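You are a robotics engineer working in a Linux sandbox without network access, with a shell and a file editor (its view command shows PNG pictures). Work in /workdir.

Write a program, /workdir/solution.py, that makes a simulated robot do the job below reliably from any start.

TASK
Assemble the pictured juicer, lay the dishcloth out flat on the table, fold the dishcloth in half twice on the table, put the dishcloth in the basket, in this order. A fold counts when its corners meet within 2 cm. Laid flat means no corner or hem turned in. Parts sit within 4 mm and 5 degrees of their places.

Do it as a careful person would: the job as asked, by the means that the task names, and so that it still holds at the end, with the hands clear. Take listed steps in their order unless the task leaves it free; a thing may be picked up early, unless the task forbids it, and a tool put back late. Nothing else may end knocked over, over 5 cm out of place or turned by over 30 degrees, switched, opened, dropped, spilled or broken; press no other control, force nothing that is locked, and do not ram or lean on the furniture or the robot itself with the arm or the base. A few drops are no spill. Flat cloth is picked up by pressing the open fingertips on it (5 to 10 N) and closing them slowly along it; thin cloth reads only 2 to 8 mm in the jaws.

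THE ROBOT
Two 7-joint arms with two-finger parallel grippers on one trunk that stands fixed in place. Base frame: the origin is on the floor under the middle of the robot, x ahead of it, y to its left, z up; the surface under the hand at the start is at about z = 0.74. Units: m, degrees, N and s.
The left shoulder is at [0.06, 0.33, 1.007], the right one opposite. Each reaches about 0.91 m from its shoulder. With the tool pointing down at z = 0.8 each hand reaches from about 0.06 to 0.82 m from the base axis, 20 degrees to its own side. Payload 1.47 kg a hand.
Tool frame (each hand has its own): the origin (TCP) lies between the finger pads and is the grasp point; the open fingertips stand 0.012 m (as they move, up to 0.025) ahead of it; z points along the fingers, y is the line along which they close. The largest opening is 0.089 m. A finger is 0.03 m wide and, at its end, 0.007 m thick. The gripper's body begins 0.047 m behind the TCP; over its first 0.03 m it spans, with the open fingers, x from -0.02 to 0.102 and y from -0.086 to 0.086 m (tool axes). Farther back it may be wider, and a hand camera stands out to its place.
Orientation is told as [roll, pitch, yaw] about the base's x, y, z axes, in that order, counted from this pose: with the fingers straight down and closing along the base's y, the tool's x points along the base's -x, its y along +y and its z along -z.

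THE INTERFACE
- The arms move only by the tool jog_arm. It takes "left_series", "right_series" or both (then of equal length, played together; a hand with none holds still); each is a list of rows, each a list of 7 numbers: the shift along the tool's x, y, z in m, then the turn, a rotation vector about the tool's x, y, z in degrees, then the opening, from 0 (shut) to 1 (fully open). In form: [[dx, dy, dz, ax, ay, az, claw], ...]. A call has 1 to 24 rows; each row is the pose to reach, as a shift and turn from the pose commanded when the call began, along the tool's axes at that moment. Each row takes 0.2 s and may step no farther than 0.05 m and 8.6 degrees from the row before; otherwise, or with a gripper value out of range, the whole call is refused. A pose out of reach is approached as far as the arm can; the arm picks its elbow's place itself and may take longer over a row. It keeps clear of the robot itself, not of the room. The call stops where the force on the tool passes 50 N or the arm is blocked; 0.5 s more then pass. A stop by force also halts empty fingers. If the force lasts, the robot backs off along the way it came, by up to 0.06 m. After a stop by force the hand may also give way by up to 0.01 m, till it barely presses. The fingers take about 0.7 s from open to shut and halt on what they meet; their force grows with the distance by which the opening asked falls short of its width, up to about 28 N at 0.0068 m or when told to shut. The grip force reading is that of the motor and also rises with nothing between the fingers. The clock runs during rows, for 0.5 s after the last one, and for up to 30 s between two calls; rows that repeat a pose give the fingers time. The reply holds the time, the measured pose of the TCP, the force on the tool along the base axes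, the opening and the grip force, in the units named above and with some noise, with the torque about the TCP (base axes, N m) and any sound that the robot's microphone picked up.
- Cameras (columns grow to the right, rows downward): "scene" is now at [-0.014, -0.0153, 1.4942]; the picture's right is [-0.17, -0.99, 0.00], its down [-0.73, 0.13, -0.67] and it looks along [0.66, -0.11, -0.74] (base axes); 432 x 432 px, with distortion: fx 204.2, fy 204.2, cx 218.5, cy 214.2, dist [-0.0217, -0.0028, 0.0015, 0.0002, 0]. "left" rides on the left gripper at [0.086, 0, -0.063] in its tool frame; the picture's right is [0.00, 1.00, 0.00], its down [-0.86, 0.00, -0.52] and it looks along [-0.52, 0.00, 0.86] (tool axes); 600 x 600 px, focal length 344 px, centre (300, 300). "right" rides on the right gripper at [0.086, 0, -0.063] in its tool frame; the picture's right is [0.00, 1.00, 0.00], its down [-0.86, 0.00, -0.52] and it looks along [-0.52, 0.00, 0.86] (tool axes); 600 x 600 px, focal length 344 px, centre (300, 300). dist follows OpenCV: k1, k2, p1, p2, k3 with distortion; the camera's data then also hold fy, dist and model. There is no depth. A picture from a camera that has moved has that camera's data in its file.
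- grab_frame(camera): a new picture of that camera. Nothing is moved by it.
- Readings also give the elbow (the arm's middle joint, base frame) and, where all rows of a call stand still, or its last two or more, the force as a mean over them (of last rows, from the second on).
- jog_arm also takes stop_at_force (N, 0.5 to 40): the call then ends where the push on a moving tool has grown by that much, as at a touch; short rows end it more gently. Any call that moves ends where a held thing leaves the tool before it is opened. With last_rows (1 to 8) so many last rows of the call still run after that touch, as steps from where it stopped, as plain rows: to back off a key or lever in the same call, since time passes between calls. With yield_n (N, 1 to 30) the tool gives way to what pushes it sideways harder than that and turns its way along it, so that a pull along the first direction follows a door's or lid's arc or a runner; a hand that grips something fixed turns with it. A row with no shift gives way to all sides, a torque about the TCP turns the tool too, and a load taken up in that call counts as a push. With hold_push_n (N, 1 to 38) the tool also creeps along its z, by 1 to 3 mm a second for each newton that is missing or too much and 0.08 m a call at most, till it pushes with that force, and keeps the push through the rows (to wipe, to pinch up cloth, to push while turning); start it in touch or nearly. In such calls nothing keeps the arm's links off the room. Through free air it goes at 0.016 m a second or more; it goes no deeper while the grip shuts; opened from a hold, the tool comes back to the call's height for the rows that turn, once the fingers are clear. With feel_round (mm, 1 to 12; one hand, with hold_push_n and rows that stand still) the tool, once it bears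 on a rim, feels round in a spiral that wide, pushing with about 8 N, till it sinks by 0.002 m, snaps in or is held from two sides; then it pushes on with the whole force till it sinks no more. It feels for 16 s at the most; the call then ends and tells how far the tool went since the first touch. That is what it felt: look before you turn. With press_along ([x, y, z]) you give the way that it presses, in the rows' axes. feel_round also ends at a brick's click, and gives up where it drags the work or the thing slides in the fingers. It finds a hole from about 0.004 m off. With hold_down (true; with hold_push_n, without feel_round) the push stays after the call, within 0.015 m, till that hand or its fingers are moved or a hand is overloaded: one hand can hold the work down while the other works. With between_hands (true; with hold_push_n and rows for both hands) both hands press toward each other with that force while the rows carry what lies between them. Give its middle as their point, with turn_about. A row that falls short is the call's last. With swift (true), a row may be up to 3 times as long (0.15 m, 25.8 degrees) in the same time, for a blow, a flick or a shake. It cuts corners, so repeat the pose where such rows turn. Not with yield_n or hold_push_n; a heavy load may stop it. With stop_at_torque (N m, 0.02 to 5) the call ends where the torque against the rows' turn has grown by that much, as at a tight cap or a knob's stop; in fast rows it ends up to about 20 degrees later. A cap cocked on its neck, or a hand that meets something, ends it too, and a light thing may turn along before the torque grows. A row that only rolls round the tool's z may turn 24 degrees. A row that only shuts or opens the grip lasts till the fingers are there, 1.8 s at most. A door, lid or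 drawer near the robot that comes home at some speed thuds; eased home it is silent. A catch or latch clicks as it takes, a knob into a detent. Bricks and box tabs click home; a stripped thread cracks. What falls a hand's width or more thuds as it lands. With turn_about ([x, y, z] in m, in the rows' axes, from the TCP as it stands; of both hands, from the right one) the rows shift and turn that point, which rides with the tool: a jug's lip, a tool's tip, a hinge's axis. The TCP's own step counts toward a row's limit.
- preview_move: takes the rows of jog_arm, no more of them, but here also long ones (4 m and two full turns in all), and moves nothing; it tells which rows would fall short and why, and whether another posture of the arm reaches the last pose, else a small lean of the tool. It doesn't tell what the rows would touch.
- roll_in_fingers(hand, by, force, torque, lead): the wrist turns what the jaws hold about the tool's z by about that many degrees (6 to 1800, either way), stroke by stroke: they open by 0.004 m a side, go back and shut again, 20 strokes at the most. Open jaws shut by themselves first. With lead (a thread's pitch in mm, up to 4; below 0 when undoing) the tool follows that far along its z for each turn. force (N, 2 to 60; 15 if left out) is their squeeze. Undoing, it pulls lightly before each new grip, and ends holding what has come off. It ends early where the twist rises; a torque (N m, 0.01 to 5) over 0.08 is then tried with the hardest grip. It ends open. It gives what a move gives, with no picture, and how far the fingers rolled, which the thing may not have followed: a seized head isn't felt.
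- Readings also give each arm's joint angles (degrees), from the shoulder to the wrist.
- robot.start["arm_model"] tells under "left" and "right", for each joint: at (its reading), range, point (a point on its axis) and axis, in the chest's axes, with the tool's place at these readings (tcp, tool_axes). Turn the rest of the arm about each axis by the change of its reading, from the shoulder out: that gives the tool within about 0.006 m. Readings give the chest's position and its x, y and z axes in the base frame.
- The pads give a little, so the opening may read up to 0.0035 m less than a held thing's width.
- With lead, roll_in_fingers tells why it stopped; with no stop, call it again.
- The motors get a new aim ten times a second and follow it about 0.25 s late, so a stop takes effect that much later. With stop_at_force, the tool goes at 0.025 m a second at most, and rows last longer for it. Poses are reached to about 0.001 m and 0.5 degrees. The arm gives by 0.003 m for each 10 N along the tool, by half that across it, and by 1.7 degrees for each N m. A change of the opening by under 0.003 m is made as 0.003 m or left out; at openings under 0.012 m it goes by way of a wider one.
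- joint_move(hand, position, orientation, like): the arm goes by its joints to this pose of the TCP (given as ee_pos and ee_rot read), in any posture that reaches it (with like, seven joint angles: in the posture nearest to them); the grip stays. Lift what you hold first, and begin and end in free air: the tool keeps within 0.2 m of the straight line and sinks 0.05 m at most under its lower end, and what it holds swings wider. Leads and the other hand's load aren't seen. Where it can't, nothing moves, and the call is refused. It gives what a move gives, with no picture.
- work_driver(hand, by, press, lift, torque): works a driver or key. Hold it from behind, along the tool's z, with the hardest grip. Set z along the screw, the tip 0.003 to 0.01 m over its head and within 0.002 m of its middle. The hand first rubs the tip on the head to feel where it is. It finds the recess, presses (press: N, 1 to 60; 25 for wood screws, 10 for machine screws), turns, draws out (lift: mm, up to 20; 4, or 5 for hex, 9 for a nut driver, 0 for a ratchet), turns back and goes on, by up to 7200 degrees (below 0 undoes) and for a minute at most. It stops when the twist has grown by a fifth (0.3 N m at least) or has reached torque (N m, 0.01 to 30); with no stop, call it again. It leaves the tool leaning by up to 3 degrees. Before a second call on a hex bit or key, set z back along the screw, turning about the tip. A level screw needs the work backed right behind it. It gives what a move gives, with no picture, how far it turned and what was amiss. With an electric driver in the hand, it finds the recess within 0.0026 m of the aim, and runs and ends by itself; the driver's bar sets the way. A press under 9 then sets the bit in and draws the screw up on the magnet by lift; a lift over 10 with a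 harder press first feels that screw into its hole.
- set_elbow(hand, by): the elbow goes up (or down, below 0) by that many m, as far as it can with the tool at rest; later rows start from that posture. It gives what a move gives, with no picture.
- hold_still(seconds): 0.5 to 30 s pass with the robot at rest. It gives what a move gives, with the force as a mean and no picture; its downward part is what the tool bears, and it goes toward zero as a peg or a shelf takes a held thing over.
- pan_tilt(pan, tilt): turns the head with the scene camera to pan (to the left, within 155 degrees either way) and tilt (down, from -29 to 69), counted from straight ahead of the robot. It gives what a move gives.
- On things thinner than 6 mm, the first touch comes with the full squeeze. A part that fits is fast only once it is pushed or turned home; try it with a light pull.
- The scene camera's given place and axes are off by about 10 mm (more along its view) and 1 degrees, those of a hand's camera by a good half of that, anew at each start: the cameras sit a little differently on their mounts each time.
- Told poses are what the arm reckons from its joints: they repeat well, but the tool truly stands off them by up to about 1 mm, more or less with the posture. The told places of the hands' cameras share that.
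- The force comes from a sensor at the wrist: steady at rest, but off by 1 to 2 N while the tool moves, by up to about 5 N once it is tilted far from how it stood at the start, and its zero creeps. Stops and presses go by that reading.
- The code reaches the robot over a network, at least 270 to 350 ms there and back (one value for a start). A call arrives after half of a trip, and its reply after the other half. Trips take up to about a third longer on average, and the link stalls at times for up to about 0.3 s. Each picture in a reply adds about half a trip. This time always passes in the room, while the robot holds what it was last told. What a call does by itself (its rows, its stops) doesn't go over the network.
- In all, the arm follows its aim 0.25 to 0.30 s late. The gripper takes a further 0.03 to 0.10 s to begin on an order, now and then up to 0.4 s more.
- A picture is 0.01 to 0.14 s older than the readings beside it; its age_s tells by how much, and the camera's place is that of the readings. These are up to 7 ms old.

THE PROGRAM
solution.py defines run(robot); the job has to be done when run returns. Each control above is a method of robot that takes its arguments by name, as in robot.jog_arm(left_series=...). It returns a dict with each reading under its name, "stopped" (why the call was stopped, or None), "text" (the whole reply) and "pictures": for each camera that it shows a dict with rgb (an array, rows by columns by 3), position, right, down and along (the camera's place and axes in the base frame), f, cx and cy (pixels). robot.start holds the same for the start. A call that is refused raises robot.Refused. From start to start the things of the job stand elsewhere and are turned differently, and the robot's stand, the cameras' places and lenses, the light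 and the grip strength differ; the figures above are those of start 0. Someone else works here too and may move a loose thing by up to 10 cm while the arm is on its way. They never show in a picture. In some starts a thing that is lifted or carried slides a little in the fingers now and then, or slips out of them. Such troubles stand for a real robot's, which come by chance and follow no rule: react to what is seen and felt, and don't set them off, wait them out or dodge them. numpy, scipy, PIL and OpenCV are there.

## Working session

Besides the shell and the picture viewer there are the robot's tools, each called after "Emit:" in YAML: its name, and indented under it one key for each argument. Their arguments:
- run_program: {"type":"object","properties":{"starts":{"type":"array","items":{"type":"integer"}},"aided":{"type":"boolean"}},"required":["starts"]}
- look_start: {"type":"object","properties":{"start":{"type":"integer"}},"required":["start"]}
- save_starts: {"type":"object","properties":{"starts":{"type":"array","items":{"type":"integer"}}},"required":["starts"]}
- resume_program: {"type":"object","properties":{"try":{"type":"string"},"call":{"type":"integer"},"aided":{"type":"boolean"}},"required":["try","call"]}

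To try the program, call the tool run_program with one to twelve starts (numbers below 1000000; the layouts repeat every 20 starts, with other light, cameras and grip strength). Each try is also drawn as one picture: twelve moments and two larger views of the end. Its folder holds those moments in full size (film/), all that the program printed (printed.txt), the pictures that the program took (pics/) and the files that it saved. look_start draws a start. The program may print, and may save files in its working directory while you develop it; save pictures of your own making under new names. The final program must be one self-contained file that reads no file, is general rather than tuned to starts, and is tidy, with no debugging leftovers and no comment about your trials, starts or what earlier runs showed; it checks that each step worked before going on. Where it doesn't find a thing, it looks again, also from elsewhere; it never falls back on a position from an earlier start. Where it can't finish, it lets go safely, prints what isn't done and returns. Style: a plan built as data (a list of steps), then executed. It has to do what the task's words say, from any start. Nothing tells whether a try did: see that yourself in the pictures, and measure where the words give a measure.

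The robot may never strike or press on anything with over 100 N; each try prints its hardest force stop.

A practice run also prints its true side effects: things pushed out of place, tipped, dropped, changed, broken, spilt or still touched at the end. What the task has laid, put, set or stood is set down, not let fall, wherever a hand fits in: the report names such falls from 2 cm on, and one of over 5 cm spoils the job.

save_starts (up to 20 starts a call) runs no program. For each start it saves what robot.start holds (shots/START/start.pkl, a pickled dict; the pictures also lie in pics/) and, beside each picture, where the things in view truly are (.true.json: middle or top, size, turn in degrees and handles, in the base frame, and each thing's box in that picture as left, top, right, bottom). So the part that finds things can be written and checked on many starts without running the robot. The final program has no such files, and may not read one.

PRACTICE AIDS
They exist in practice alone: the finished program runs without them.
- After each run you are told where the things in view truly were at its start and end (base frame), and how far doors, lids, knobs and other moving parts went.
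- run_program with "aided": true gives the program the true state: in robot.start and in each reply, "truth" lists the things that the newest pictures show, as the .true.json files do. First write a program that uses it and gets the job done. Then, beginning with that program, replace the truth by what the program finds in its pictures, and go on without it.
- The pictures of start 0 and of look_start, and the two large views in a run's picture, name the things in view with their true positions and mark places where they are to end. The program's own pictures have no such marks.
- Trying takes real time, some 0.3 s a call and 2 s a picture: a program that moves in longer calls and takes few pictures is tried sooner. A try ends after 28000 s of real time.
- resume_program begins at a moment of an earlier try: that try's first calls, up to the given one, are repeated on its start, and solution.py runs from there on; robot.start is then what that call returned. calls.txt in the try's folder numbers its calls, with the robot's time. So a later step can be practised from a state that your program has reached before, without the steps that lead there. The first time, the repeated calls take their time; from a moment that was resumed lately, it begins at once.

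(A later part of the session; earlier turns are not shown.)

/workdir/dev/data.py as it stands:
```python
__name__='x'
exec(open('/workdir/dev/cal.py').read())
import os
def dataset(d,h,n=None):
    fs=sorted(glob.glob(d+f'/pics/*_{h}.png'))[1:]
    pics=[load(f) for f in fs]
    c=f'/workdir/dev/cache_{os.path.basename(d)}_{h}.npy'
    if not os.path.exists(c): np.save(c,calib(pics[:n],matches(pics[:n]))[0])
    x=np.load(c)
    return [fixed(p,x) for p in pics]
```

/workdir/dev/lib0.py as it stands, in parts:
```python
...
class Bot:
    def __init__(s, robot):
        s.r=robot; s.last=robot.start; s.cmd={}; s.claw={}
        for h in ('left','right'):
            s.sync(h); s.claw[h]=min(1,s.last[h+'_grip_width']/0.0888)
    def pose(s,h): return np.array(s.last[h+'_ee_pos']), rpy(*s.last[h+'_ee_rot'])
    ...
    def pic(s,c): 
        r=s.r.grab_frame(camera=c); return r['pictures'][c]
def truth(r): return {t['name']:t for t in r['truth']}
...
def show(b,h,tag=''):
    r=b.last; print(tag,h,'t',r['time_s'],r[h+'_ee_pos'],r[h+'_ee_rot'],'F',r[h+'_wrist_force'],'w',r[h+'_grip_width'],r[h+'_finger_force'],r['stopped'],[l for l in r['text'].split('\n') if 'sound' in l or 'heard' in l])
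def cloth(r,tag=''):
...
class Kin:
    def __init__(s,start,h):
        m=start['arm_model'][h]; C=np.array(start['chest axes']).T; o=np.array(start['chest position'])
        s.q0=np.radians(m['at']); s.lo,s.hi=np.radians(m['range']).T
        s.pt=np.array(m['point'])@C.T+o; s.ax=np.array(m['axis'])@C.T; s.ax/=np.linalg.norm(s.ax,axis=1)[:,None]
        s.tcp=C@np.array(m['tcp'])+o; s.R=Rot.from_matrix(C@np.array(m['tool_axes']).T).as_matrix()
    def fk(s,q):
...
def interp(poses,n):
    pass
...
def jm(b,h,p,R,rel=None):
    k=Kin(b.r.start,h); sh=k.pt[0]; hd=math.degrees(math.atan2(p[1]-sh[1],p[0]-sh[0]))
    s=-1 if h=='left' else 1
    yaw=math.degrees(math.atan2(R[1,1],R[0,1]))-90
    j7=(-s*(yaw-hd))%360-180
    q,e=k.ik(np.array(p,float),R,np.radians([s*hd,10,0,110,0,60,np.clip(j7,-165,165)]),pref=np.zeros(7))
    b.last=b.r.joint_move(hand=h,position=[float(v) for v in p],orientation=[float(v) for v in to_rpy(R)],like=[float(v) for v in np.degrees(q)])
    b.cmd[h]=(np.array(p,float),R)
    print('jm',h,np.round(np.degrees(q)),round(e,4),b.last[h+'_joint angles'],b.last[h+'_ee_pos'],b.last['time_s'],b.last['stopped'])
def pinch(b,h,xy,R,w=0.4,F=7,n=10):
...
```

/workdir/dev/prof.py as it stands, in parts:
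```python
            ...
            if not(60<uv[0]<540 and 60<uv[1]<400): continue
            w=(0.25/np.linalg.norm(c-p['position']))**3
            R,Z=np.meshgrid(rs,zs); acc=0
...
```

View /workdir/v/m.png

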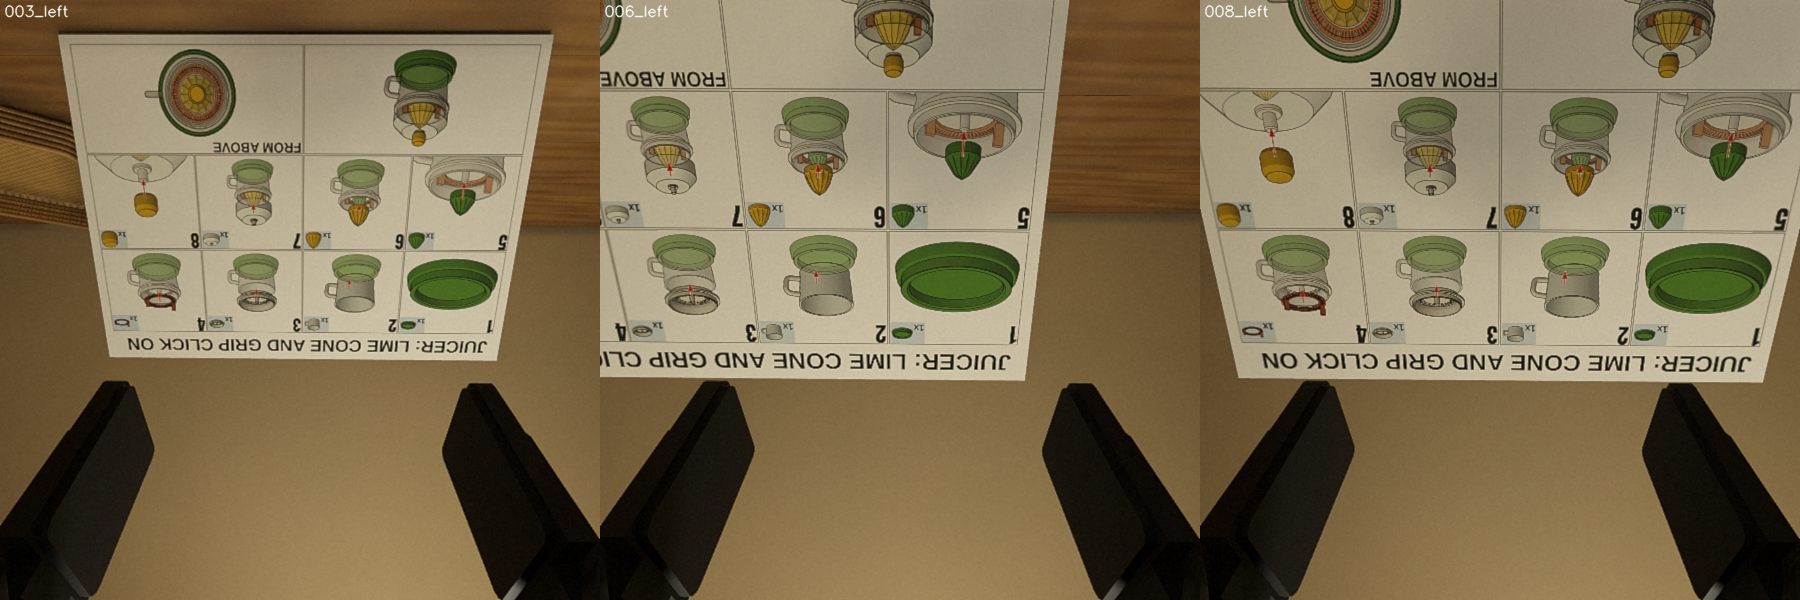

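View /workdir/v/m2.png

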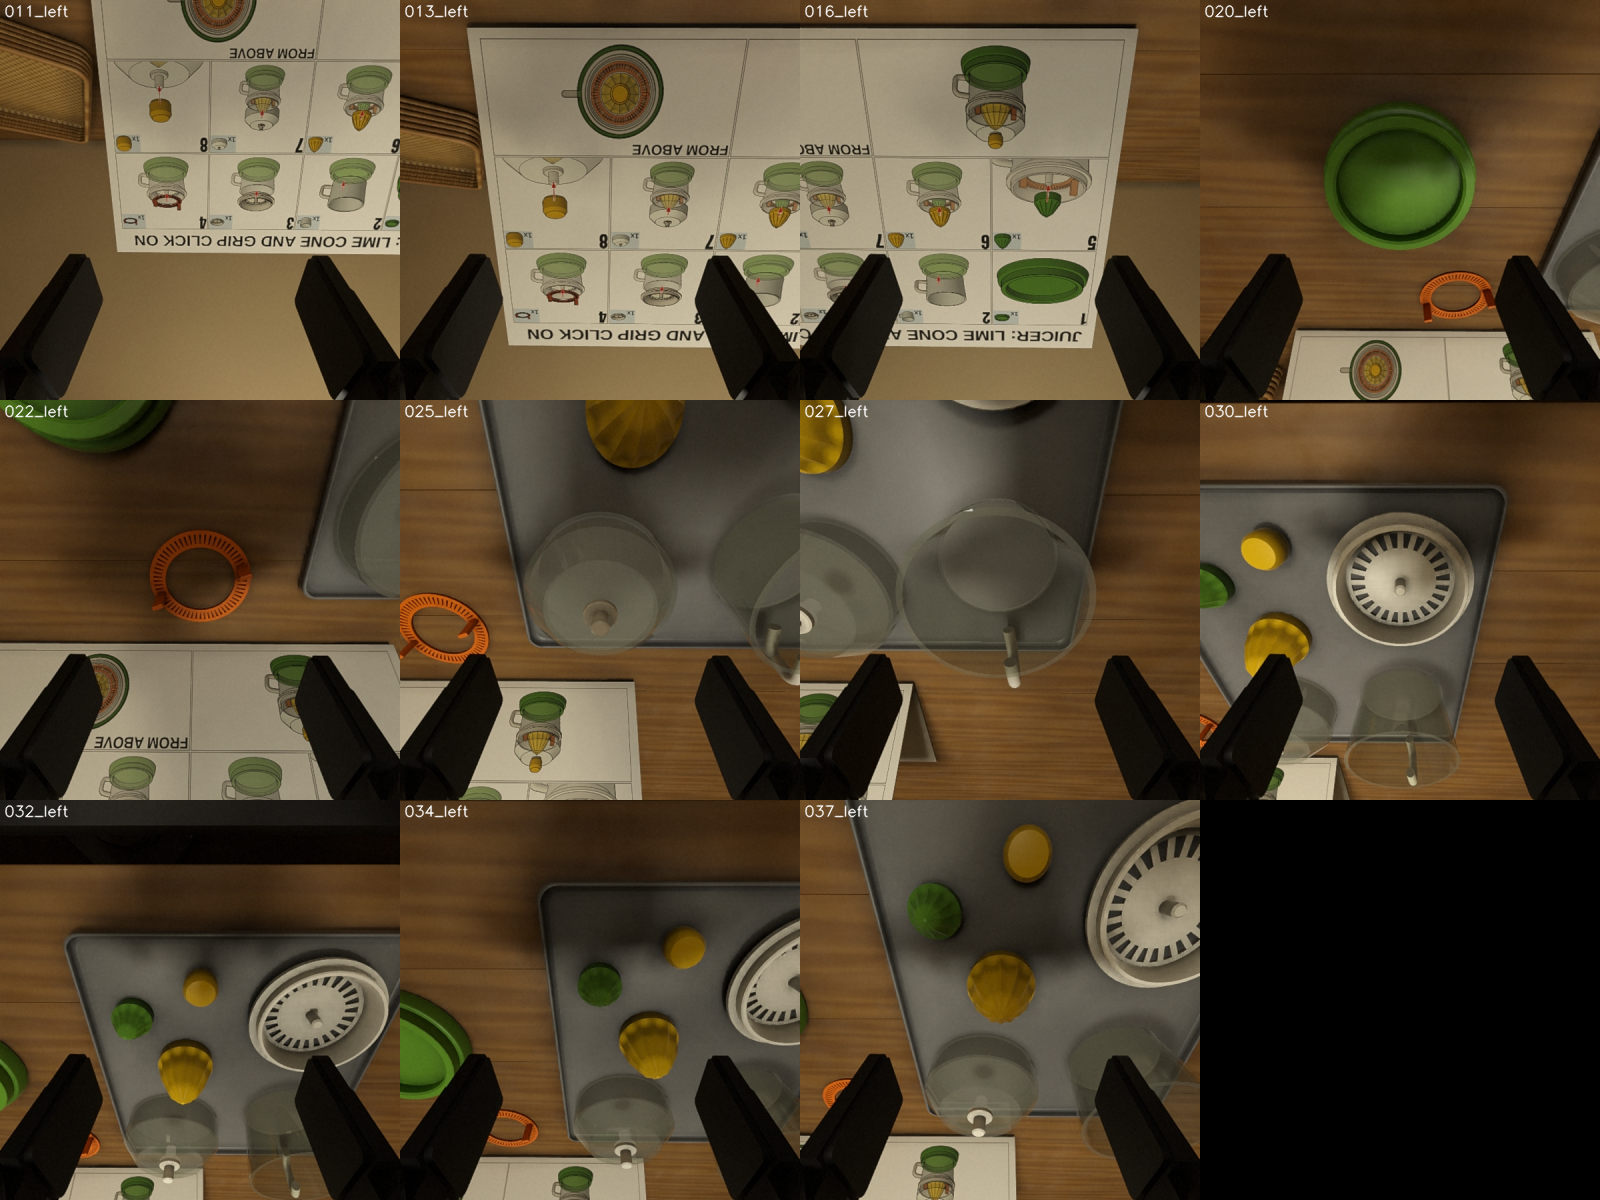

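```bash
mkdir -p /workdir/src && cd /workdir && cat > src/a_base.py <<'E'
"""Assemble the juicer, spread the dishcloth, fold it twice and lay it in the basket.

Lengths are in metres and angles in degrees, in the base frame.  A tool pose is the
vector [x, y, z, lean_x, lean_y, yaw]: the fingers point down, turned by yaw, and then
lean toward the level direction (lean_x, lean_y) by that vector's length.
"""
import itertools
import math
from dataclasses import dataclass, replace
from functools import cached_property

import cv2
import numpy as np
from scipy.optimize import least_squares, minimize
from scipy.spatial.transform import Rotation

TABLE = 0.74
HIGH = 1.12
FULL_OPENING = 0.0888
HANDS = ("left", "right")
UP = np.array([0.0, 0.0, 1.0])
FINGERS_DOWN = np.diag([-1.0, 1.0, -1.0])
CAMERA_PLACE = np.array([0.086, 0.0, -0.063])
CAMERA_PITCH = 31.1


class Trouble(Exception):
    """A step has not worked."""


# ---------------------------------------------------------------- geometry

def length(vector):
    return float(np.linalg.norm(vector))


def unit(vector):
    return np.asarray(vector, float) / (length(vector) + 1e-12)


def toward(angle):
    return np.array([math.cos(math.radians(angle)), math.sin(math.radians(angle))])


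def bearing(vector):
    return math.degrees(math.atan2(vector[1], vector[0]))


def wrap(angle, span=360.0):
    return (angle + span / 2) % span - span / 2


def turn(vector):
    return Rotation.from_rotvec(np.radians(vector)).as_matrix()


def pose(xy, z, yaw, lean=(0.0, 0.0)):
    return np.array([xy[0], xy[1], z, lean[0], lean[1], yaw], float)


def shifted(start, xy=(0.0, 0.0), z=0.0):
    return start + pose(xy, z, 0.0)


def at_height(start, z):
    return shifted(start, z=z - start[2])


def axes_of(tool):
    """The tool's x, y and z as columns."""
    return turn([tool[4], -tool[3], 0.0]) @ turn(UP * tool[5]) @ FINGERS_DOWN


def pose_of(position, axes):
    lean = unit(axes[:2, 2]) * math.degrees(math.acos(np.clip(-axes[2, 2], -1, 1)))
    upright = turn([-lean[1], lean[0], 0.0]) @ axes
    return pose(position, position[2], bearing(-upright[:, 0]), lean)


def tip_ahead(opening):
    """How far the fingertips stand ahead of the tool's origin."""
    return float(np.interp(opening, [0, 0.036, 0.058, 0.075, FULL_OPENING],
                           [0.0257, 0.025, 0.0215, 0.017, 0.012]))


def tips_at(xy, z, yaw, lean=(0.0, 0.0), opening=0.0):
    """The tool pose that puts the middle between the fingertips at this place."""
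    tool = pose(xy, z, yaw, lean)
    tool[:3] -= tip_ahead(opening) * axes_of(tool)[:, 2]
    return tool


def viewpoint(target, distance, yaw, slant=0.0):
    """The tool pose whose camera looks at a point, this far slanted from the vertical."""
    tool = pose(target, target[2], yaw, toward(yaw) * (CAMERA_PITCH - slant))
    sight = np.array([-toward(CAMERA_PITCH)[1], 0.0, toward(CAMERA_PITCH)[0]])
    tool[:3] -= axes_of(tool) @ (CAMERA_PLACE + distance * sight)
    return tool


# ---------------------------------------------------------------- pictures

def ramp(value, low, high):
    return np.clip((value - low) / (high - low), 0, 1)


class View:
    """A picture, with its camera's place corrected by the fitted mount."""

    def __init__(self, picture, mount=np.zeros(6), cast=(0.0, 0.0)):
        told = np.column_stack([picture["right"], picture["down"], picture["along"]])
        self.place = picture["position"] + told @ mount[:3]
        self.axes = told @ turn(mount[3:])
        self.focal = np.array([picture["f"], picture.get("fy", picture["f"])])
        self.centre = np.array([picture["cx"], picture["cy"]]) - 0.5
        self.rgb = np.ascontiguousarray(picture["rgb"])
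        self.cast = cast
        if picture.get("dist") is not None:
            lens = np.diag([*self.focal, 1.0])
            lens[:2, 2] = self.centre
            self.rgb = cv2.undistort(self.rgb, lens, np.array(picture["dist"], float))

    def pixels(self, points):
        seen = (points - self.place) @ self.axes
        return seen[..., :2] / np.maximum(seen[..., 2:], 1e-3) * self.focal + self.centre

    def rays(self, pixels):
        flat = (np.asarray(pixels, float) - self.centre) / self.focal
        return np.concatenate([flat, np.ones_like(flat[..., :1])], -1) @ self.axes.T

    def sample(self, image, points):
        """The values of an image of this view where the points appear, zero outside."""
        pixels = self.pixels(points).astype(np.float32)
        values = cv2.remap(image, pixels.reshape(-1, *pixels.shape[-2:]), None, cv2.INTER_LINEAR)
        return values.reshape(pixels.shape[:-1] + image.shape[2:])

    @cached_property
    def light(self):
        return np.log(cv2.GaussianBlur(self.rgb.astype(np.float32), (0, 0), 0.8) + 6)

    @cached_property
    def tint(self):
        """Red over green and green over blue, as logarithms, without the colour cast."""
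        red, green, blue = cv2.split(self.light)
        return red - green - self.cast[0], green - blue - self.cast[1]

    @cached_property
    def colours(self):
        """For each colour, how surely each pixel has it."""
        warm, gold = self.tint
        lit = ramp(self.light.max(2), 3.3, 3.7)
        ranges = {
            "green": ramp(warm, 0.05, -0.08) * ramp(gold, 0.2, 0.35),
            "yellow": ramp(warm, 0.0, 0.08) * ramp(gold - 1.43 * warm, 0.25, 0.5),
            "orange": ramp(warm, 0.5, 0.62) * ramp(gold - 0.5 * warm, -0.1, 0.05),
            "pale": ramp(np.hypot(warm - 0.08, gold - 0.14), 0.3, 0.2),
            "wood": ramp(np.hypot(warm - 0.4, gold - 0.57), 0.3, 0.2),
        }
        return {name: (share * lit).astype(np.float32) for name, share in ranges.items()}


def edge_field(light, faint):
    """Cosine and sine of twice the edges' normal angle, weighted by their distinctness."""
    gx = cv2.Sobel(light, cv2.CV_32F, 1, 0, scale=0.125)
    gy = cv2.Sobel(light, cv2.CV_32F, 0, 1, scale=0.125)
    xx, yy, xy = (gx * gx).sum(2), (gy * gy).sum(2), (gx * gy).sum(2)
    size = np.sqrt(xx + yy) + 1e-6
    return np.dstack([xx - yy, 2 * xy]) / (size * (size + faint))[..., None]


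def colour_cast(pictures):
    """How far the camera shifts the tint of the wooden top."""
    tints = np.concatenate([np.dstack(View(p).tint)[:360:4, ::4].reshape(-1, 2) for p in pictures])
    wood = tints[(tints[:, 0] > 0.18) & (tints[:, 0] < 0.6) & (tints[:, 1] > 0.32)]
    return tuple(float(shift) for shift in np.median(wood, 0) - (0.42, 0.6))


def fit_mount(pictures):
    """The shift and turn of a hand's camera that make the rays of common features meet."""
    views = [View(picture) for picture in pictures]
    sift, features = cv2.SIFT_create(nfeatures=1500, contrastThreshold=0.02), []
    for view in views:
        grey = cv2.cvtColor(view.rgb, cv2.COLOR_RGB2GRAY)
        lit = cv2.erode((cv2.blur(grey, (5, 5)) > 30).astype(np.uint8), np.ones((9, 9), np.uint8))
        keys, marks = sift.detectAndCompute(grey, lit)
        if len(keys) > 10:
            rays = view.rays(np.array([key.pt for key in keys]) - 0.25) @ view.axes
            features.append((view, rays, np.sqrt(marks / marks.sum(1, keepdims=True))))
    pairs = [((a[0].place, b[0].place), (a[0].axes, b[0].axes), (a[1][m.queryIdx], b[1][m.trainIdx]))
             for a, b in itertools.combinations(features, 2)
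             for m, second in cv2.BFMatcher().knnMatch(a[2], b[2], k=2)
             if m.distance < 0.8 * second.distance]
    if len(pairs) < 60:
        raise Trouble("the camera shows too little to be calibrated")
    places, axes, rays = (np.array(column) for column in zip(*pairs))

    def meet(mount):
        origin = places + axes @ mount[:3]
        way = np.einsum("npab,npb->npa", axes @ turn(mount[3:]), rays)
        base, normal = origin[:, 1] - origin[:, 0], np.cross(way[:, 0], way[:, 1])
        size = np.linalg.norm(normal, axis=1) + 1e-9
        depth = (np.cross(base, way[:, 1]) * normal).sum(1) / size ** 2
        return (base * normal).sum(1) / size, origin[:, 0, 2] + depth * way[:, 0, 2], size

    mount, spread = np.zeros(6), np.array([0.005] * 3 + [0.6] * 3)
    for gate in (0.025, 0.008, 0.003, 0.0015):
        miss, height, size = meet(mount)
        good = (abs(miss) < gate) & (height > TABLE - 0.04) & (height < TABLE + 0.3) & (size > 0.05)
        mount = least_squares(lambda m: np.r_[meet(m)[0][good], 0.0005 * m / spread], mount,
                              loss="soft_l1", f_scale=gate / 4, x_scale=spread).x
    return mount


class Map:
    """A level grid of points; rows run along x and columns along y."""

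    def __init__(self, centre, half, step):
        self.step = step
        self.origin = np.asarray(centre[:2], float) - half
        counts = np.ceil(2 * np.broadcast_to(half, 2) / step).astype(int) + 1
        self.xy = self.origin + step * np.moveaxis(np.indices(counts), 0, -1)

    def of(self, view, image, z):
        return view.sample(image, np.dstack([self.xy, np.full(self.xy.shape[:2], z)]))

    def peak(self, image):
        return self.xy[np.unravel_index(np.argmax(image), image.shape)]


# ---------------------------------------------------------------- the robot

class Arm:
    """The kinematics of one arm."""

    def __init__(self, start, hand):
        model = start["arm_model"][hand]
        chest, origin = np.array(start["chest axes"]).T, np.array(start["chest position"])
        self.sign = 1 if hand == "left" else -1
        self.angles = np.array(model["at"], float)
        self.low, self.high = np.array(model["range"], float).T
        self.points = np.array(model["point"]) @ chest.T + origin
        self.hinges = np.array([unit(chest @ axis) for axis in model["axis"]])
        self.tcp = chest @ model["tcp"] + origin
        self.axes = Rotation.from_matrix(chest @ np.array(model["tool_axes"]).T).as_matrix()

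    def heading(self, xy):
        return bearing(np.asarray(xy[:2]) - self.points[0, :2])

    def roll(self, tool):
        """How far the wrist is rolled from the middle of its range."""
        return wrap(tool[5] - self.heading(tool) - 180)

    def solve(self, tool):
        """Joint angles with the elbow up for a pose, or None if it is out of reach."""
        angles = np.array([-self.sign * self.heading(tool), 10, 0, 110, 0, 60,
                           np.clip(self.sign * self.roll(tool), -165, 165)], float)
        wanted = axes_of(tool)
        for count in range(70):
            axes, shift, points, hinges = np.eye(3), np.zeros(3), [], []
            for point, hinge, step in zip(self.points, self.hinges,
                                          turn(self.hinges * (angles - self.angles)[:, None])):
                points.append(axes @ point + shift)
                hinges.append(axes @ hinge)
                axes = axes @ step
                shift = points[-1] - axes @ point
            tcp = axes @ self.tcp + shift
            twist = Rotation.from_matrix(wanted @ (axes @ self.axes).T).as_rotvec()
            miss = np.r_[tool[:3] - tcp, 0.3 * twist]
            if count > 12 and length(miss) < 5e-4:
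                return angles
            jacobian = np.vstack([np.cross(hinges, tcp - np.array(points)).T, 0.3 * np.array(hinges).T])
            inverse = jacobian.T @ np.linalg.inv(jacobian @ jacobian.T + 4e-4 * np.eye(6))
            change = np.degrees(inverse @ miss)
            if count < 40:
                change -= (np.eye(7) - inverse @ jacobian) @ (angles * [0, 0, 0.3, 0, 0.1, 0, 0])
            change *= min(1, 17 / (abs(change).max() + 1e-9))
            angles = np.clip(angles + change, self.low + 2, self.high - 2)
        return None


class Body:
    """The robot, moved by poses in the base frame."""

    def __init__(self, robot):
        self.robot, self.reading = robot, robot.start
        self.arms = {hand: Arm(robot.start, hand) for hand in HANDS}
        self.opening = {hand: self.width(hand) for hand in HANDS}
        self.cameras = {}

    def tool(self, hand):
        """The measured pose, with its yaw counted along the wrist's range."""
        arm = self.arms[hand]
        axes = Rotation.from_euler("xyz", self.reading[hand + "_ee_rot"], degrees=True).as_matrix()
        tool = pose_of(np.array(self.reading[hand + "_ee_pos"], float), axes @ FINGERS_DOWN)
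        rough = arm.heading(tool) + 180 + arm.sign * self.reading[hand + "_joint angles"][6]
        tool[5] = rough + wrap(tool[5] - rough)
        return tool

    def width(self, hand):
        return self.reading[hand + "_grip_width"]

    def force(self, hand):
        return np.array(self.reading.get(hand + "_mean force", self.reading[hand + "_wrist_force"]))

    def reaches(self, hand, tool):
        return abs(self.arms[hand].roll(tool)) < 165 and self.arms[hand].solve(tool) is not None

    def follow(self, ways, step=0.04, wait=0, **options):
        """Lead the hands through equally many poses each; tell why they stopped, if they did.

        A seventh number in a pose is the opening to reach with it.
        """
        rows, last = {hand: [] for hand in ways}, {}
        for hand in ways:
            last[hand] = np.r_[self.tool(hand), self.opening[hand]]
        for goals in zip(*ways.values()):
            spans = {}
            for hand, goal in zip(ways, goals):
                arm, goal = self.arms[hand], np.r_[goal, last[hand][6]][:7]
                if abs(wrap(goal[5] - last[hand][5])) < 20:
                    goal[5] = last[hand][5] + wrap(goal[5] - last[hand][5])
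                else:
                    goal[5] = arm.heading(goal) + 180 + arm.roll(goal)
                spans[hand] = goal - last[hand]
            count = max(1, *(math.ceil(max(length(span[:3]) / step,
                                           (length(span[3:5]) + abs(span[5])) / 8.0) - 0.05)
                             for span in spans.values()))
            for hand, span in spans.items():
                rows[hand] += [last[hand] + span * (k + 1) / count for k in range(count)]
                last[hand] = rows[hand][-1]
        rows = {hand: series + series[-1:] * wait for hand, series in rows.items()}
        bases = {hand: self.tool(hand) for hand in ways}
        while any(rows.values()):
            series = {}
            for hand, base in bases.items():
                part, rows[hand] = rows[hand][:24], rows[hand][24:]
                axes = axes_of(base)
                series[hand + "_series"] = [
                    [*map(float, (row[:3] - base[:3]) @ axes),
                     *map(float, Rotation.from_matrix(axes.T @ axes_of(row)).as_rotvec(degrees=True)),
                     float(np.clip(row[6] / FULL_OPENING, 0, 1))] for row in part]
                bases[hand], self.opening[hand] = part[-1], part[-1][6]
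            self.reading = self.robot.jog_arm(**series, **options)
            if self.reading["stopped"]:
                break
        return self.reading["stopped"]

    def move(self, hand, *goals, **options):
        return self.follow({hand: goals}, **options)

    def settle(self, hand, goal):
        """Go to a pose and take up what is left of the miss."""
        for _ in range(3):
            stopped = self.move(hand, goal, wait=1)
            if stopped or length(self.tool(hand)[:3] - goal[:3]) < 0.0004:
                break
        return stopped

    def grip(self, hand, opening, rows=1):
        openings = np.linspace(self.opening[hand], opening, rows + 1)[1:]
        self.move(hand, *(np.r_[self.tool(hand), each] for each in openings), wait=2)

    def rise(self, hand, z=HIGH):
        tool = self.tool(hand)
        if tool[2] < z - 0.01:
            arm = self.arms[hand]
            goal = at_height(tool, z)
            for _ in range(8):
                if arm.solve(goal) is not None:
                    break
                goal = shifted(goal, -0.03 * toward(arm.heading(goal)))
            self.move(hand, at_height(tool, min(z, tool[2] + 0.05)), goal)

    def swing(self, hand, goal):
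        """Go by the joints, high above the table, into the posture with the elbow up."""
        self.rise(hand, min(HIGH, goal[2]))
        angles = self.arms[hand].solve(goal)
        if angles is None:
            raise Trouble(f"the {hand} hand cannot reach a pose")
        told = Rotation.from_matrix(axes_of(goal) @ FINGERS_DOWN).as_euler("xyz", degrees=True)
        try:
            self.reading = self.robot.joint_move(hand=hand, position=goal[:3].tolist(),
                                                 orientation=told.tolist(), like=angles.tolist())
        except self.robot.Refused:
            self.move(hand, goal)

    def park(self, hand):
        self.swing(hand, pose((0.3, 0.55 * self.arms[hand].sign), HIGH, 180))

    def picture(self, camera):
        return self.robot.grab_frame(camera=camera)["pictures"][camera]

    def look(self, hand):
        return View(self.picture(hand), *self.cameras[hand])

    def survey(self, hand, viewpoints):
        """Pictures from several poses; the first survey also calibrates the camera."""
        pictures = []
        for tool in viewpoints:
            self.swing(hand, tool)
            self.move(hand, np.r_[self.tool(hand), FULL_OPENING])
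            pictures.append(self.picture(hand))
        if hand not in self.cameras:
            self.cameras[hand] = fit_mount(pictures), colour_cast(pictures)
        return [View(picture, *self.cameras[hand]) for picture in pictures]
E
cat > dev/env.py <<'E'
import glob, json, os, pickle, sys, time
for _f in sorted(glob.glob('/workdir/src/*.py')): exec(compile(open(_f).read(),_f,'exec'))
np.set_printoptions(precision=4,suppress=True,linewidth=170)
def load(f):
    p={k:(np.array(v) if isinstance(v,list) else v) for k,v in json.load(open(f[:-4]+'.json')).items()}
    p['rgb']=np.ascontiguousarray(cv2.imread(f)[:,:,::-1]); return p
def files(d,h): return [f for f in sorted(glob.glob(d+f'/pics/*_{h}.png'),key=lambda s:int(os.path.basename(s).split('_')[0])) if not os.path.basename(f).startswith('000_')]
def camera(d,h,n=5):
    if os.path.exists(d+'/cameras.pkl'):
        c=pickle.load(open(d+'/cameras.pkl','rb'))
        if h in c: return c[h]
    c=f'/workdir/dev/cache/{os.path.basename(d)}_{h}.pkl'
    if not os.path.exists(c):
        pics=[load(f) for f in files(d,h)[:n]]; pickle.dump((fit_mount(pics),colour_cast(pics)),open(c,'wb'))
    return pickle.load(open(c,'rb'))
def views(d,h):
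    c=camera(d,h); return [View(load(f),*c) for f in files(d,h)]
def sheet(ims,out='/workdir/v/m.png',cols=4,size=None):
    ims=[np.ascontiguousarray(i if i.ndim==3 else np.dstack([i]*3)).astype(np.uint8) for i in ims]
    if size: ims=[cv2.resize(i,(size,int(size*i.shape[0]/i.shape[1])),interpolation=cv2.INTER_AREA if size<i.shape[1] else cv2.INTER_CUBIC) for i in ims]
    H=max(i.shape[0] for i in ims); W=max(i.shape[1] for i in ims)
    ims=[np.pad(i,((0,H-i.shape[0]),(0,W-i.shape[1]),(0,0))) for i in ims]
    cols=min(cols,len(ims))
    while len(ims)%cols: ims.append(ims[0]*0)
    cv2.imwrite(out,np.vstack([np.hstack(ims[i:i+cols]) for i in range(0,len(ims),cols)])[:,:,::-1])
NAMES={'stand':'juicer stand','cup':'juice cup','strainer':'pip strainer','sieve':'pulp sieve','lime':'lime cone','lemon':'lemon cone','dome':'dust dome','grip':'dome grip'}
def true_foot(t):
    c=np.array([*t['centre'][:2],t['foot_top_z'][0]])
    if t['name']=='juice cup': c[:2]-=0.018*toward(t['yaw'])
    return c
E
mkdir -p dev/cache; rm -f dev/cache_*; cat > dev/prof2.py <<'E'
exec(open('/workdir/dev/env.py').read())
D=sorted(glob.glob('/workdir/runs/007_*'))
V={d:views(d,'left') for d in D}; T={d:pickle.load(open(d+'/truth.pkl','rb')) for d in D}
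for d in D: print(d,camera(d,'left'))
ang=np.radians(np.arange(0,360,10)); ims=[]
for n,col in [('lime','green'),('lemon','yellow'),('grip','yellow'),('stand','green')]:
    rs=np.arange(0,70,0.5); zs=np.arange(-5,60,1.)
    acc=[]
    for d in D:
        c=true_foot(T[d][NAMES[n]])
        for v in V[d]:
            uv=v.pixels(c)
            if not(60<uv[0]<540 and 60<uv[1]<340): continue
            P=c+0.001*np.stack(np.broadcast_arrays(rs[None,:,None]*np.cos(ang),rs[None,:,None]*np.sin(ang),zs[:,None,None]),-1)
            acc.append(np.sort(v.sample(v.colours[col],P),-1)[...,2])
    m=np.percentile(acc,20,axis=0)
    print(n,len(acc),[(int(z),float(rs[np.argmax(np.r_[m[i]<0.6])])) for i,z in enumerate(zs) if z%3==0 and m[i,0]>0.6])
E
python3 dev/prof2.py; cat dev/prof.py | head -40
```

```text
/workdir/runs/007_start0 (array([ 0.0005,  0.0004,  0.0072,  0.1328, -0.1929, -0.3094]), (-0.09365312576293944, -0.011314487457275368))
/workdir/runs/007_start14 (array([-0.0011,  0.0099,  0.0021,  0.4778, -0.2297,  0.1568]), (-0.025143547058105453, -0.0025527238845824973))
/workdir/runs/007_start16 (array([ 0.0004,  0.004 , -0.0019, -0.1563, -0.7084, -0.2331]), (-0.049481792449951156, -0.026255702972412087))
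/workdir/runs/007_start3 (array([-0.    ,  0.001 , -0.0097, -0.227 , -0.4988,  0.8253]), (-0.07012836456298827, -0.07346711158752439))
/workdir/runs/007_start5 (array([-0.0044,  0.0042,  0.0014,  0.4795,  0.0156, -0.3176]), (-0.09475175857543944, -0.09937486648559568))
/workdir/runs/007_start7 (array([-0.0019, -0.0019, -0.0037, -0.6628,  0.0428,  0.3169]), (-0.0700420570373535, -0.12583122253417967))
lime 25 [(-3, 16.5), (0, 17.5), (3, 17.5), (6, 18.0), (9, 18.0), (12, 17.5), (15, 16.5), (18, 15.0), (21, 13.5), (24, 12.0), (27, 10.5), (30, 9.0), (33, 7.5), (36, 6.5), (39, 5.0), (42, 3.5), (45, 2.0), (48, 1.0)]
lemon 40 [(-3, 25.5), (0, 26.5), (3, 27.5), (6, 27.5), (9, 27.5), (12, 27.0), (15, 26.0), (18, 25.0), (21, 24.0), (24, 23.0), (27, 21.5), (30, 20.0), (33, 19.0), (36, 17.5), (39, 16.0), (42, 14.5), (45, 13.0), (48, 11.0), (51, 9.0), (54, 7.0), (57, 5.0)]
grip 24 [(-3, 2.5), (0, 2.5), (3, 2.5), (6, 2.5), (9, 3.0), (12, 3.0), (15, 3.5), (18, 4.0), (21, 4.5), (24, 5.0), (27, 5.0), (30, 5.5), (33, 4.5), (36, 3.5), (39, 2.5), (42, 1.0)]
stand 15 [(-3, 36.5), (0, 37.0), (3, 37.0), (6, 37.0), (9, 37.0), (12, 37.0), (15, 37.5), (18, 37.5), (21, 37.5), (24, 37.0), (27, 37.0), (30, 37.5), (33, 37.5), (36, 35.5), (39, 33.5), (42, 33.5), (45, 33.5), (48, 33.5), (51, 34.0), (54, 34.0), (57, 34.0)]
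exec(open('/workdir/dev/data.py').read())
names=['juicer stand','juice cup','pip strainer','pulp sieve','lime cone','lemon cone','dust dome','dome grip']
rs=np.arange(0.002,0.07,0.00025); zs=np.arange(0.085,-0.004,-0.00025); th=np.linspace(0,2*np.pi,72,endpoint=False)
maps={n:0 for n in names}
for d in sorted(glob.glob('/workdir/runs/007_*')):
    T=pickle.load(open(d+'/truth.pkl','rb'))
    pics=dataset(d,'left')
    for p in pics:
        g=cv2.GaussianBlur(np.log(p['rgb'].astype(np.float32)+20),(0,0),0.7)
        gx=cv2.Sobel(g,cv2.CV_32F,1,0); gy=cv2.Sobel(g,cv2.CV_32F,0,1)
        mag=np.sqrt((gx**2+gy**2).sum(2)); mag=mag/(cv2.GaussianBlur(mag,(0,0),3)+0.05)
        for n in names:
            c=np.array(T[n]['centre']); z0=T[n]['foot_top_z'][0]
            if n=='juice cup':
                a=math.radians(T[n]['yaw']); c=c-0.018*np.array([math.cos(a),math.sin(a),0])
            uv=project(p,c)
            if not(60<uv[0]<540 and 60<uv[1]<400): continue
            w=(0.25/np.linalg.norm(c-p['position']))**3
            R,Z=np.meshgrid(rs,zs); acc=0
            for a in th[::2]:
                uv=project(p,np.stack([c[0]+R*np.cos(a),c[1]+R*np.sin(a),Z+z0],-1)).astype(np.float32)
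                acc=acc+cv2.remap(mag,uv[...,0],uv[...,1],cv2.INTER_LINEAR)
            maps[n]=maps[n]+w*acc
ims=[]
for n in names:
    m=maps[n]; m=np.clip((m-np.percentile(m,20))/(m.max()-np.percentile(m,20)),0,1)
    im=cv2.applyColorMap((m*255).astype(np.uint8),cv2.COLORMAP_INFERNO); im=cv2.resize(im,None,fx=1.6,fy=1.6)
    cv2.putText(im,n,(5,15),0,0.5,(255,255,255))
    for r in range(10,70,10): cv2.putText(im,'|%d'%r,(int((r/1000-rs[0])/0.00025*1.6)-2,im.shape[0]-3),0,0.4,(255,255,255))
    for z in range(0,90,10): cv2.putText(im,'-%d'%z,(0,int((zs[0]-z/1000)/0.00025*1.6)+4),0,0.4,(255,255,255))
    ims.append(im)
    pk=(m==cv2.dilate(m,np.ones((21,7))))&(m>0.45)
    print(n,[(round(rs[j]*1e3,1),round(zs[i]*1e3,1),round(float(m[i,j]),2)) for i,j in sorted(zip(*np.nonzero(pk)),key=lambda ij:-m[ij])[:10]].__repr__().replace('np.float64',''))
cv2.imwrite('/workdir/v/a.png',np.vstack([np.hstack(ims[:4]),np.hstack(ims[4:])]))
```

```bash
cd /workdir && cat > src/b_parts.py <<'E'


# ---------------------------------------------------------------- finding the juicer's parts

@dataclass(frozen=True)
class Part:
    """A round part.  Its rings are (radius, height over its foot) in mm.

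    edges are the rings that show as edges; patches are (colour, radius, height, weight),
    where a weight below zero says that the colour ends inside that ring.
    """
    name: str
    radius: float
    height: float
    edges: tuple
    patches: tuple


PARTS = {part.name: part for part in (
    Part("stand", 0.066, 0.028, ((66, 14), (59.5, 28), (53, 28)),
         (("green", 56, 28, 0.5), ("green", 63, 14, 0.5), ("green", 76, 14, -1))),
    Part("cup", 0.0555, 0.075, ((55.5, 75), (55.5, 75), (51.5, 75), (47, 5), (49.3, 0)),
         (("pale", 20, 5, 0.2),)),
    Part("strainer", 0.06, 0.026, ((60, 16), (53, 26), (50, 26), (32, 4), (42, 4), (4.5, 18)),
         (("pale", 20, 4, 0.3), ("pale", 56, 16, 0.3))),
    Part("sieve", 0.045, 0.026, ((45, 2), (31, 2)),
         (("orange", 32.5, 2, 0.4), ("orange", 43.5, 2, 0.4), ("orange", 20, 2, -0.4),
          ("orange", 54, 2, -0.4))),
    Part("lime cone", 0.019, 0.034, ((19, 8),),
         (("green", 14, 15, 0.6), ("green", 3, 30, 0.4), ("green", 27, 8, -1))),
    Part("lemon cone", 0.029, 0.054, ((29, 8),),
         (("yellow", 23, 20, 0.6), ("yellow", 8, 42, 0.4), ("yellow", 39, 8, -1))),
    Part("dome", 0.0595, 0.069, ((59.3, 30), (40, 51), (12, 54), (12, 54), (6, 69)),
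         (("pale", 25, 51, 0.2),)),
    Part("grip", 0.0145, 0.023, ((14.5, 19), (12.5, 23)),
         (("yellow", 10, 23, 1), ("yellow", 23, 15, -1))),
)}


@dataclass(frozen=True)
class Sighting:
    """The middle of a part's foot, its lean as a rotation vector, and how well it fitted."""
    foot: np.ndarray
    score: float = 0.0
    tilt: tuple = (0.0, 0.0)

    @property
    def axes(self):
        return turn([*self.tilt, 0.0])


def circle(count):
    angles = np.linspace(0, 2 * np.pi, count, endpoint=False)
    return np.column_stack([np.cos(angles), np.sin(angles), np.zeros(count)])


def ring_kernels(radius, step):
    """Filters that average along a ring: plainly, and against its doubled normal angle."""
    reach = math.ceil(radius / step) + 1
    x, y = np.mgrid[-reach:reach + 1, -reach:reach + 1]
    weight = np.maximum(0, 1 - abs(np.hypot(x, y) - radius / step))
    weight, angle = weight / weight.sum(), np.arctan2(x, y)
    return [(weight * wave).astype(np.float32) for wave in (1, np.cos(2 * angle), np.sin(2 * angle))]


def ring_scores(part, views, grid, level):
    """How well the part fits when its foot stands at each point of a grid."""
    total, count = 0, 0
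    for view in views:
        score = 0
        for radius, z in part.edges:
            seen = grid.of(view, view.light, level + z / 1000)
            field = edge_field(seen, 0.02)
            _, cosine, sine = ring_kernels(radius / 1000, grid.step)
            score += (cv2.filter2D(field[..., 0], -1, cosine)
                      + cv2.filter2D(field[..., 1], -1, sine)) / len(part.edges)
        for colour, radius, z, weight in part.patches:
            seen = grid.of(view, view.colours[colour], level + z / 1000)
            score += weight * cv2.filter2D(seen, -1, ring_kernels(radius / 1000, grid.step)[0])
        open_view = grid.of(view, view.unhidden, level + part.height / 2)
        shown = cv2.blur(open_view, (2 * round(part.radius / grid.step) + 1,) * 2) ** 2
        total, count = total + shown * score, count + shown
    return total / (count + 0.5)


def fit_rings(part, views, guess, free=2):
    """Lay the part's rings on the edges in the views.

    Two free numbers fit its place, three also its height and five also its lean.
    """
    spokes = circle(90)
    radii, heights = np.array(part.edges, float).T / 1000
    rings = radii[:, None, None] * spokes + heights[:, None, None] * UP
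    scale = np.array([0.001, 0.001, 0.001, 1.0, 1.0])
    numbers = np.r_[guess.foot, guess.tilt] / scale

    def score(values, fields):
        values = np.r_[values, numbers[free:]] * scale
        points = rings @ turn([*values[3:], 0.0]).T + values[:3]
        total = 0.0
        for view, field in zip(views, fields):
            pixels = view.pixels(points)
            run = np.roll(pixels, 1, 1) - np.roll(pixels, -1, 1)
            angle = 2 * np.arctan2(run[..., 0], -run[..., 1])
            edge = view.sample(field, points)
            total += (edge[..., 0] * np.cos(angle) + edge[..., 1] * np.sin(angle)).mean()
        return total / len(views)

    for blur, stride in ((2.0, 1.5), (0.6, 0.4)):
        fields = [cv2.GaussianBlur(view.edges, (0, 0), blur) for view in views]
        simplex = numbers[:free] + stride * np.vstack([np.zeros(free), np.eye(free)])
        best = minimize(lambda values: -score(values, fields), numbers[:free], method="Nelder-Mead",
                        options={"initial_simplex": simplex, "xatol": 0.04, "fatol": 1e-3})
        numbers[:free] = best.x
    numbers *= scale
    return Sighting(numbers[:3], -best.fun, tuple(numbers[3:]))
E
python3 - <<'E'
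import re
s=open('/workdir/src/a_base.py').read()
s=s.replace('''    @cached_property
    def tint(self):''','''    @cached_property
    def edges(self):
        return edge_field(self.light, 0.04)

    @cached_property
    def unhidden(self):
        """One where the room shows, zero on the black fingers and the gripper's body."""
        dark = (self.light.max(2) < 3.75) & (self.tint[0] < 0.25)
        dark[:350] = False
        dark[-60:] = True
        return 1 - cv2.dilate(dark.astype(np.float32), np.ones((9, 9)))

    @cached_property
    def tint(self):''')
open('/workdir/src/a_base.py','w').write(s)
E
cat > dev/t_find.py <<'E'
exec(open('/workdir/dev/env.py').read())
D=sorted(glob.glob('/workdir/runs/007_*'))
order=['cup','dome','sieve','stand','lemon','grip','strainer']
P={k.split()[0]:v for k,v in PARTS.items()}
for d in D:
    V=views(d,'left'); T=pickle.load(open(d+'/truth.pkl','rb')); t0=time.time()
    g=Map((0.5,0.25),np.array([0.32,0.42]),0.002); out=[]
    for n,p in P.items():
        c=true_foot(T[NAMES[n]])
        s=ring_scores(p,V[:5],g,0.743); xy=g.peak(s)
        far=np.linalg.norm(g.xy-c[:2],axis=-1)>0.02
        v=V[5+order.index(n if n!='lime' else 'grip')]
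        g2=Map(c[:2],0.12,0.0015); s2=ring_scores(p,[v],g2,0.743); far2=np.linalg.norm(g2.xy-c[:2],axis=-1)>0.02
        f=fit_rings(p,[v],Sighting(np.r_[xy,c[2]]))
        f3=fit_rings(p,[v]+V[:5],Sighting(np.r_[xy,0.742]),3)
        print(d[-7:],n.ljust(8),'err %4.1f  peak %.2f other %.2f | close %.2f %.2f | fit'%(length(xy-c[:2])*1e3,s[~far].max(),s[far].max(),s2[~far2].max(),s2[far2].max()),np.round((f.foot-c)[:2]*1e3,1),'%.2f'%f.score,np.round((f3.foot-c)*1e3,1))
    print(time.time()-t0)
E
python3 dev/t_find.py
```

```text
_start0 stand    err  2.2  peak 1.09 other 0.63 | close 1.07 0.39 | fit [0.5 1. ] 0.73 [ 0.2  0.8 -0.4]
_start0 cup      err  2.2  peak 0.77 other 0.51 | close 0.59 0.28 | fit [-0.3  1.6] 0.52 [-0.2  1.6  1.1]
_start0 strainer err  2.2  peak 0.88 other 0.83 | close 0.68 0.54 | fit [0.2 1.5] 0.42 [-0.1  1.2  1.6]
_start0 sieve    err  2.0  peak 1.41 other 0.42 | close 0.87 0.18 | fit [-0.1  1.8] 0.79 [-0.1  1.8  1.4]
_start0 lime     err  2.0  peak 1.60 other 0.77 | close 1.25 0.40 | fit [0.7 0.3] 0.81 [0.2 1.1 1.4]
_start0 lemon    err  2.0  peak 1.76 other 0.64 | close 1.29 0.44 | fit [-0.2  1.1] 0.88 [-0.2  1.3 -0.6]
_start0 dome     err  1.0  peak 0.80 other 0.39 | close 0.59 0.31 | fit [0.1 1.5] 0.62 [0.3 1.3 0.7]
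_start0 grip     err  2.2  peak 1.60 other 0.85 | close 1.19 0.62 | fit [0.9 1.3] 0.86 [ 0.1  1.2 -0.8]
7.468086004257202
start14 stand    err  2.2  peak 1.15 other 0.85 | close 1.02 0.42 | fit [ 0.6 -0.1] 0.67 [ 0.1 -0.3 -1.3]
start14 cup      err  1.5  peak 0.69 other 0.57 | close 0.59 0.25 | fit [ 1.  -0.5] 0.54 [ 0.9 -0.6  0. ]
start14 strainer err  1.4  peak 0.93 other 0.78 | close 0.68 0.55 | fit [1.5 0.1] 0.40 [1.3 0.1 0.5]
start14 sieve    err  2.2  peak 1.32 other 0.42 | close 0.90 0.17 | fit [1.3 0.4] 0.82 [ 1.   0.3 -1.1]
start14 lime     err  1.0  peak 1.72 other 0.88 | close 1.24 0.53 | fit [ 0.7 -0.8] 0.79 [0.5 0.2 1.6]
start14 lemon    err  2.2  peak 1.73 other 0.65 | close 1.28 0.39 | fit [ 0.9 -0. ] 0.86 [1.1 0.2 1. ]
start14 dome     err  2.2  peak 0.81 other 0.41 | close 0.62 0.30 | fit [1.7 0.5] 0.52 [ 1.5  0.1 -0.7]
start14 grip     err  2.2  peak 1.37 other 0.96 | close 1.21 0.68 | fit [ 1.5 -0.6] 0.83 [ 1.1 -0.2 -2. ]
8.705455541610718
start16 stand    err  1.4  peak 1.56 other 0.68 | close 1.01 0.46 | fit [ 0.9 -1. ] 0.67 [  4.1  -1.8 -18.5]
start16 cup      err  2.9  peak 0.64 other 0.43 | close 0.60 0.31 | fit [ 0.5 -0.5] 0.55 [ 0.9 -0.3  0.9]
start16 strainer err 10.0  peak 0.96 other 0.88 | close 0.66 0.54 | fit [-7.1 -5.8] 0.17 [ 0.2 -3.3 -9.4]
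start16 sieve    err  1.0  peak 1.38 other 0.45 | close 0.93 0.20 | fit [ 1.3 -0.6] 0.79 [ 1.3 -0.2  0.6]
start16 lime     err  1.0  peak 1.72 other 0.64 | close 1.27 0.42 | fit [ 0.2 -1.6] 0.81 [ 0.7 -1.1  1.2]
start16 lemon    err  3.2  peak 1.63 other 0.64 | close 1.29 0.49 | fit [ 0.8 -1.1] 0.87 [ 1.5 -1.2  2.2]
start16 dome     err  2.0  peak 0.78 other 0.40 | close 0.62 0.30 | fit [ 0.3 -0.5] 0.59 [ 0.6 -0.4  0.7]
start16 grip     err  1.0  peak 1.52 other 0.84 | close 1.18 0.66 | fit [ 0.8 -0.6] 0.85 [ 1.4 -0.9 -0.2]
8.473829507827759
_start3 stand    err  2.2  peak 1.46 other 0.79 | close 1.05 0.44 | fit [ 0.7 -0.6] 0.68 [ 0.5 -0.6 -1.6]
_start3 cup      err  0.7  peak 0.73 other 0.48 | close 0.61 0.27 | fit [-0.  -0.1] 0.58 [-0.  -0.3  0.1]
_start3 strainer err  1.0  peak 0.94 other 0.85 | close 0.67 0.55 | fit [ 0.3 -0.6] 0.42 [ 0.4 -0.7  1.2]
_start3 sieve    err  1.0  peak 1.39 other 0.46 | close 0.91 0.20 | fit [ 0.7 -0.2] 0.80 [ 0.5 -0.4 -0.6]
_start3 lime     err  0.0  peak 1.76 other 0.88 | close 1.27 0.42 | fit [ 0.2 -1.2] 0.81 [ 0.2 -0.5  0.4]
_start3 lemon    err  0.0  peak 1.73 other 0.61 | close 1.29 0.35 | fit [-0.1 -0.5] 0.86 [-0.  -0.5 -1.2]
_start3 dome     err  1.0  peak 0.85 other 0.42 | close 0.60 0.29 | fit [ 0.4 -0.7] 0.58 [ 0.4 -0.6 -0.3]
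_start3 grip     err  1.0  peak 1.57 other 1.01 | close 1.19 0.62 | fit [ 0.6 -0.7] 0.85 [ 0.3 -0.6 -1.8]
8.636734008789062
_start5 stand    err  4.2  peak 1.26 other 0.77 | close 0.99 0.39 | fit [-0.1 -0.2] 0.63 [ 0.2 -0.5 -1.3]
_start5 cup      err  0.7  peak 0.71 other 0.43 | close 0.61 0.28 | fit [-0.1  0.2] 0.55 [-0.1  0.2 -0.3]
_start5 strainer err  0.0  peak 0.84 other 0.79 | close 0.65 0.53 | fit [-0.4  0.4] 0.41 [ 0.1 -0.3 -0.6]
_start5 sieve    err  2.0  peak 1.38 other 0.43 | close 0.83 0.16 | fit [ 0.5 -0.5] 0.81 [1.1 0.6 0.5]
_start5 lime     err  2.0  peak 1.73 other 0.80 | close 1.26 0.40 | fit [ 0.6 -0.4] 0.82 [ 1.2 -0.1  1. ]
_start5 lemon    err  2.0  peak 1.75 other 0.70 | close 1.29 0.37 | fit [-0.2 -0.1] 0.87 [ 0.6 -0.2  0.7]
_start5 dome     err  1.0  peak 0.78 other 0.39 | close 0.62 0.29 | fit [0.1 0.1] 0.56 [0.4 0.4 0.9]
_start5 grip     err  3.0  peak 1.60 other 0.88 | close 1.17 0.64 | fit [ 0.5 -0. ] 0.85 [ 1.  -0.5 -1.4]
8.722212314605713
_start7 stand    err  3.2  peak 1.10 other 0.74 | close 1.04 0.40 | fit [-1.1  0.2] 0.65 [  0.3  -0.2 -14.1]
_start7 cup      err  1.3  peak 0.77 other 0.48 | close 0.61 0.27 | fit [-1.1  0.3] 0.55 [-1.4  0.4 -0.2]
_start7 strainer err  1.0  peak 0.87 other 0.81 | close 0.65 0.55 | fit [-1.2  0.4] 0.41 [-1.1 -0.2  0.1]
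_start7 sieve    err  2.8  peak 1.38 other 0.44 | close 0.95 0.19 | fit [-1.3 -0.4] 0.82 [-1.   0.   0.1]
_start7 lime     err  0.0  peak 1.60 other 0.86 | close 1.25 0.50 | fit [-0.7 -0.3] 0.81 [-0.5  0.4  1.2]
_start7 lemon    err  0.0  peak 1.75 other 0.68 | close 1.29 0.39 | fit [-1.7 -0.1] 0.87 [-0.9  0.1  1.1]
_start7 dome     err  1.0  peak 0.83 other 0.39 | close 0.62 0.29 | fit [-0.9 -0. ] 0.58 [-0.9  0.2 -0.1]
_start7 grip     err  1.0  peak 1.59 other 0.89 | close 1.27 0.65 | fit [-0.5  0. ] 0.84 [-0.3 -0.2 -0.7]
8.610490560531616
```

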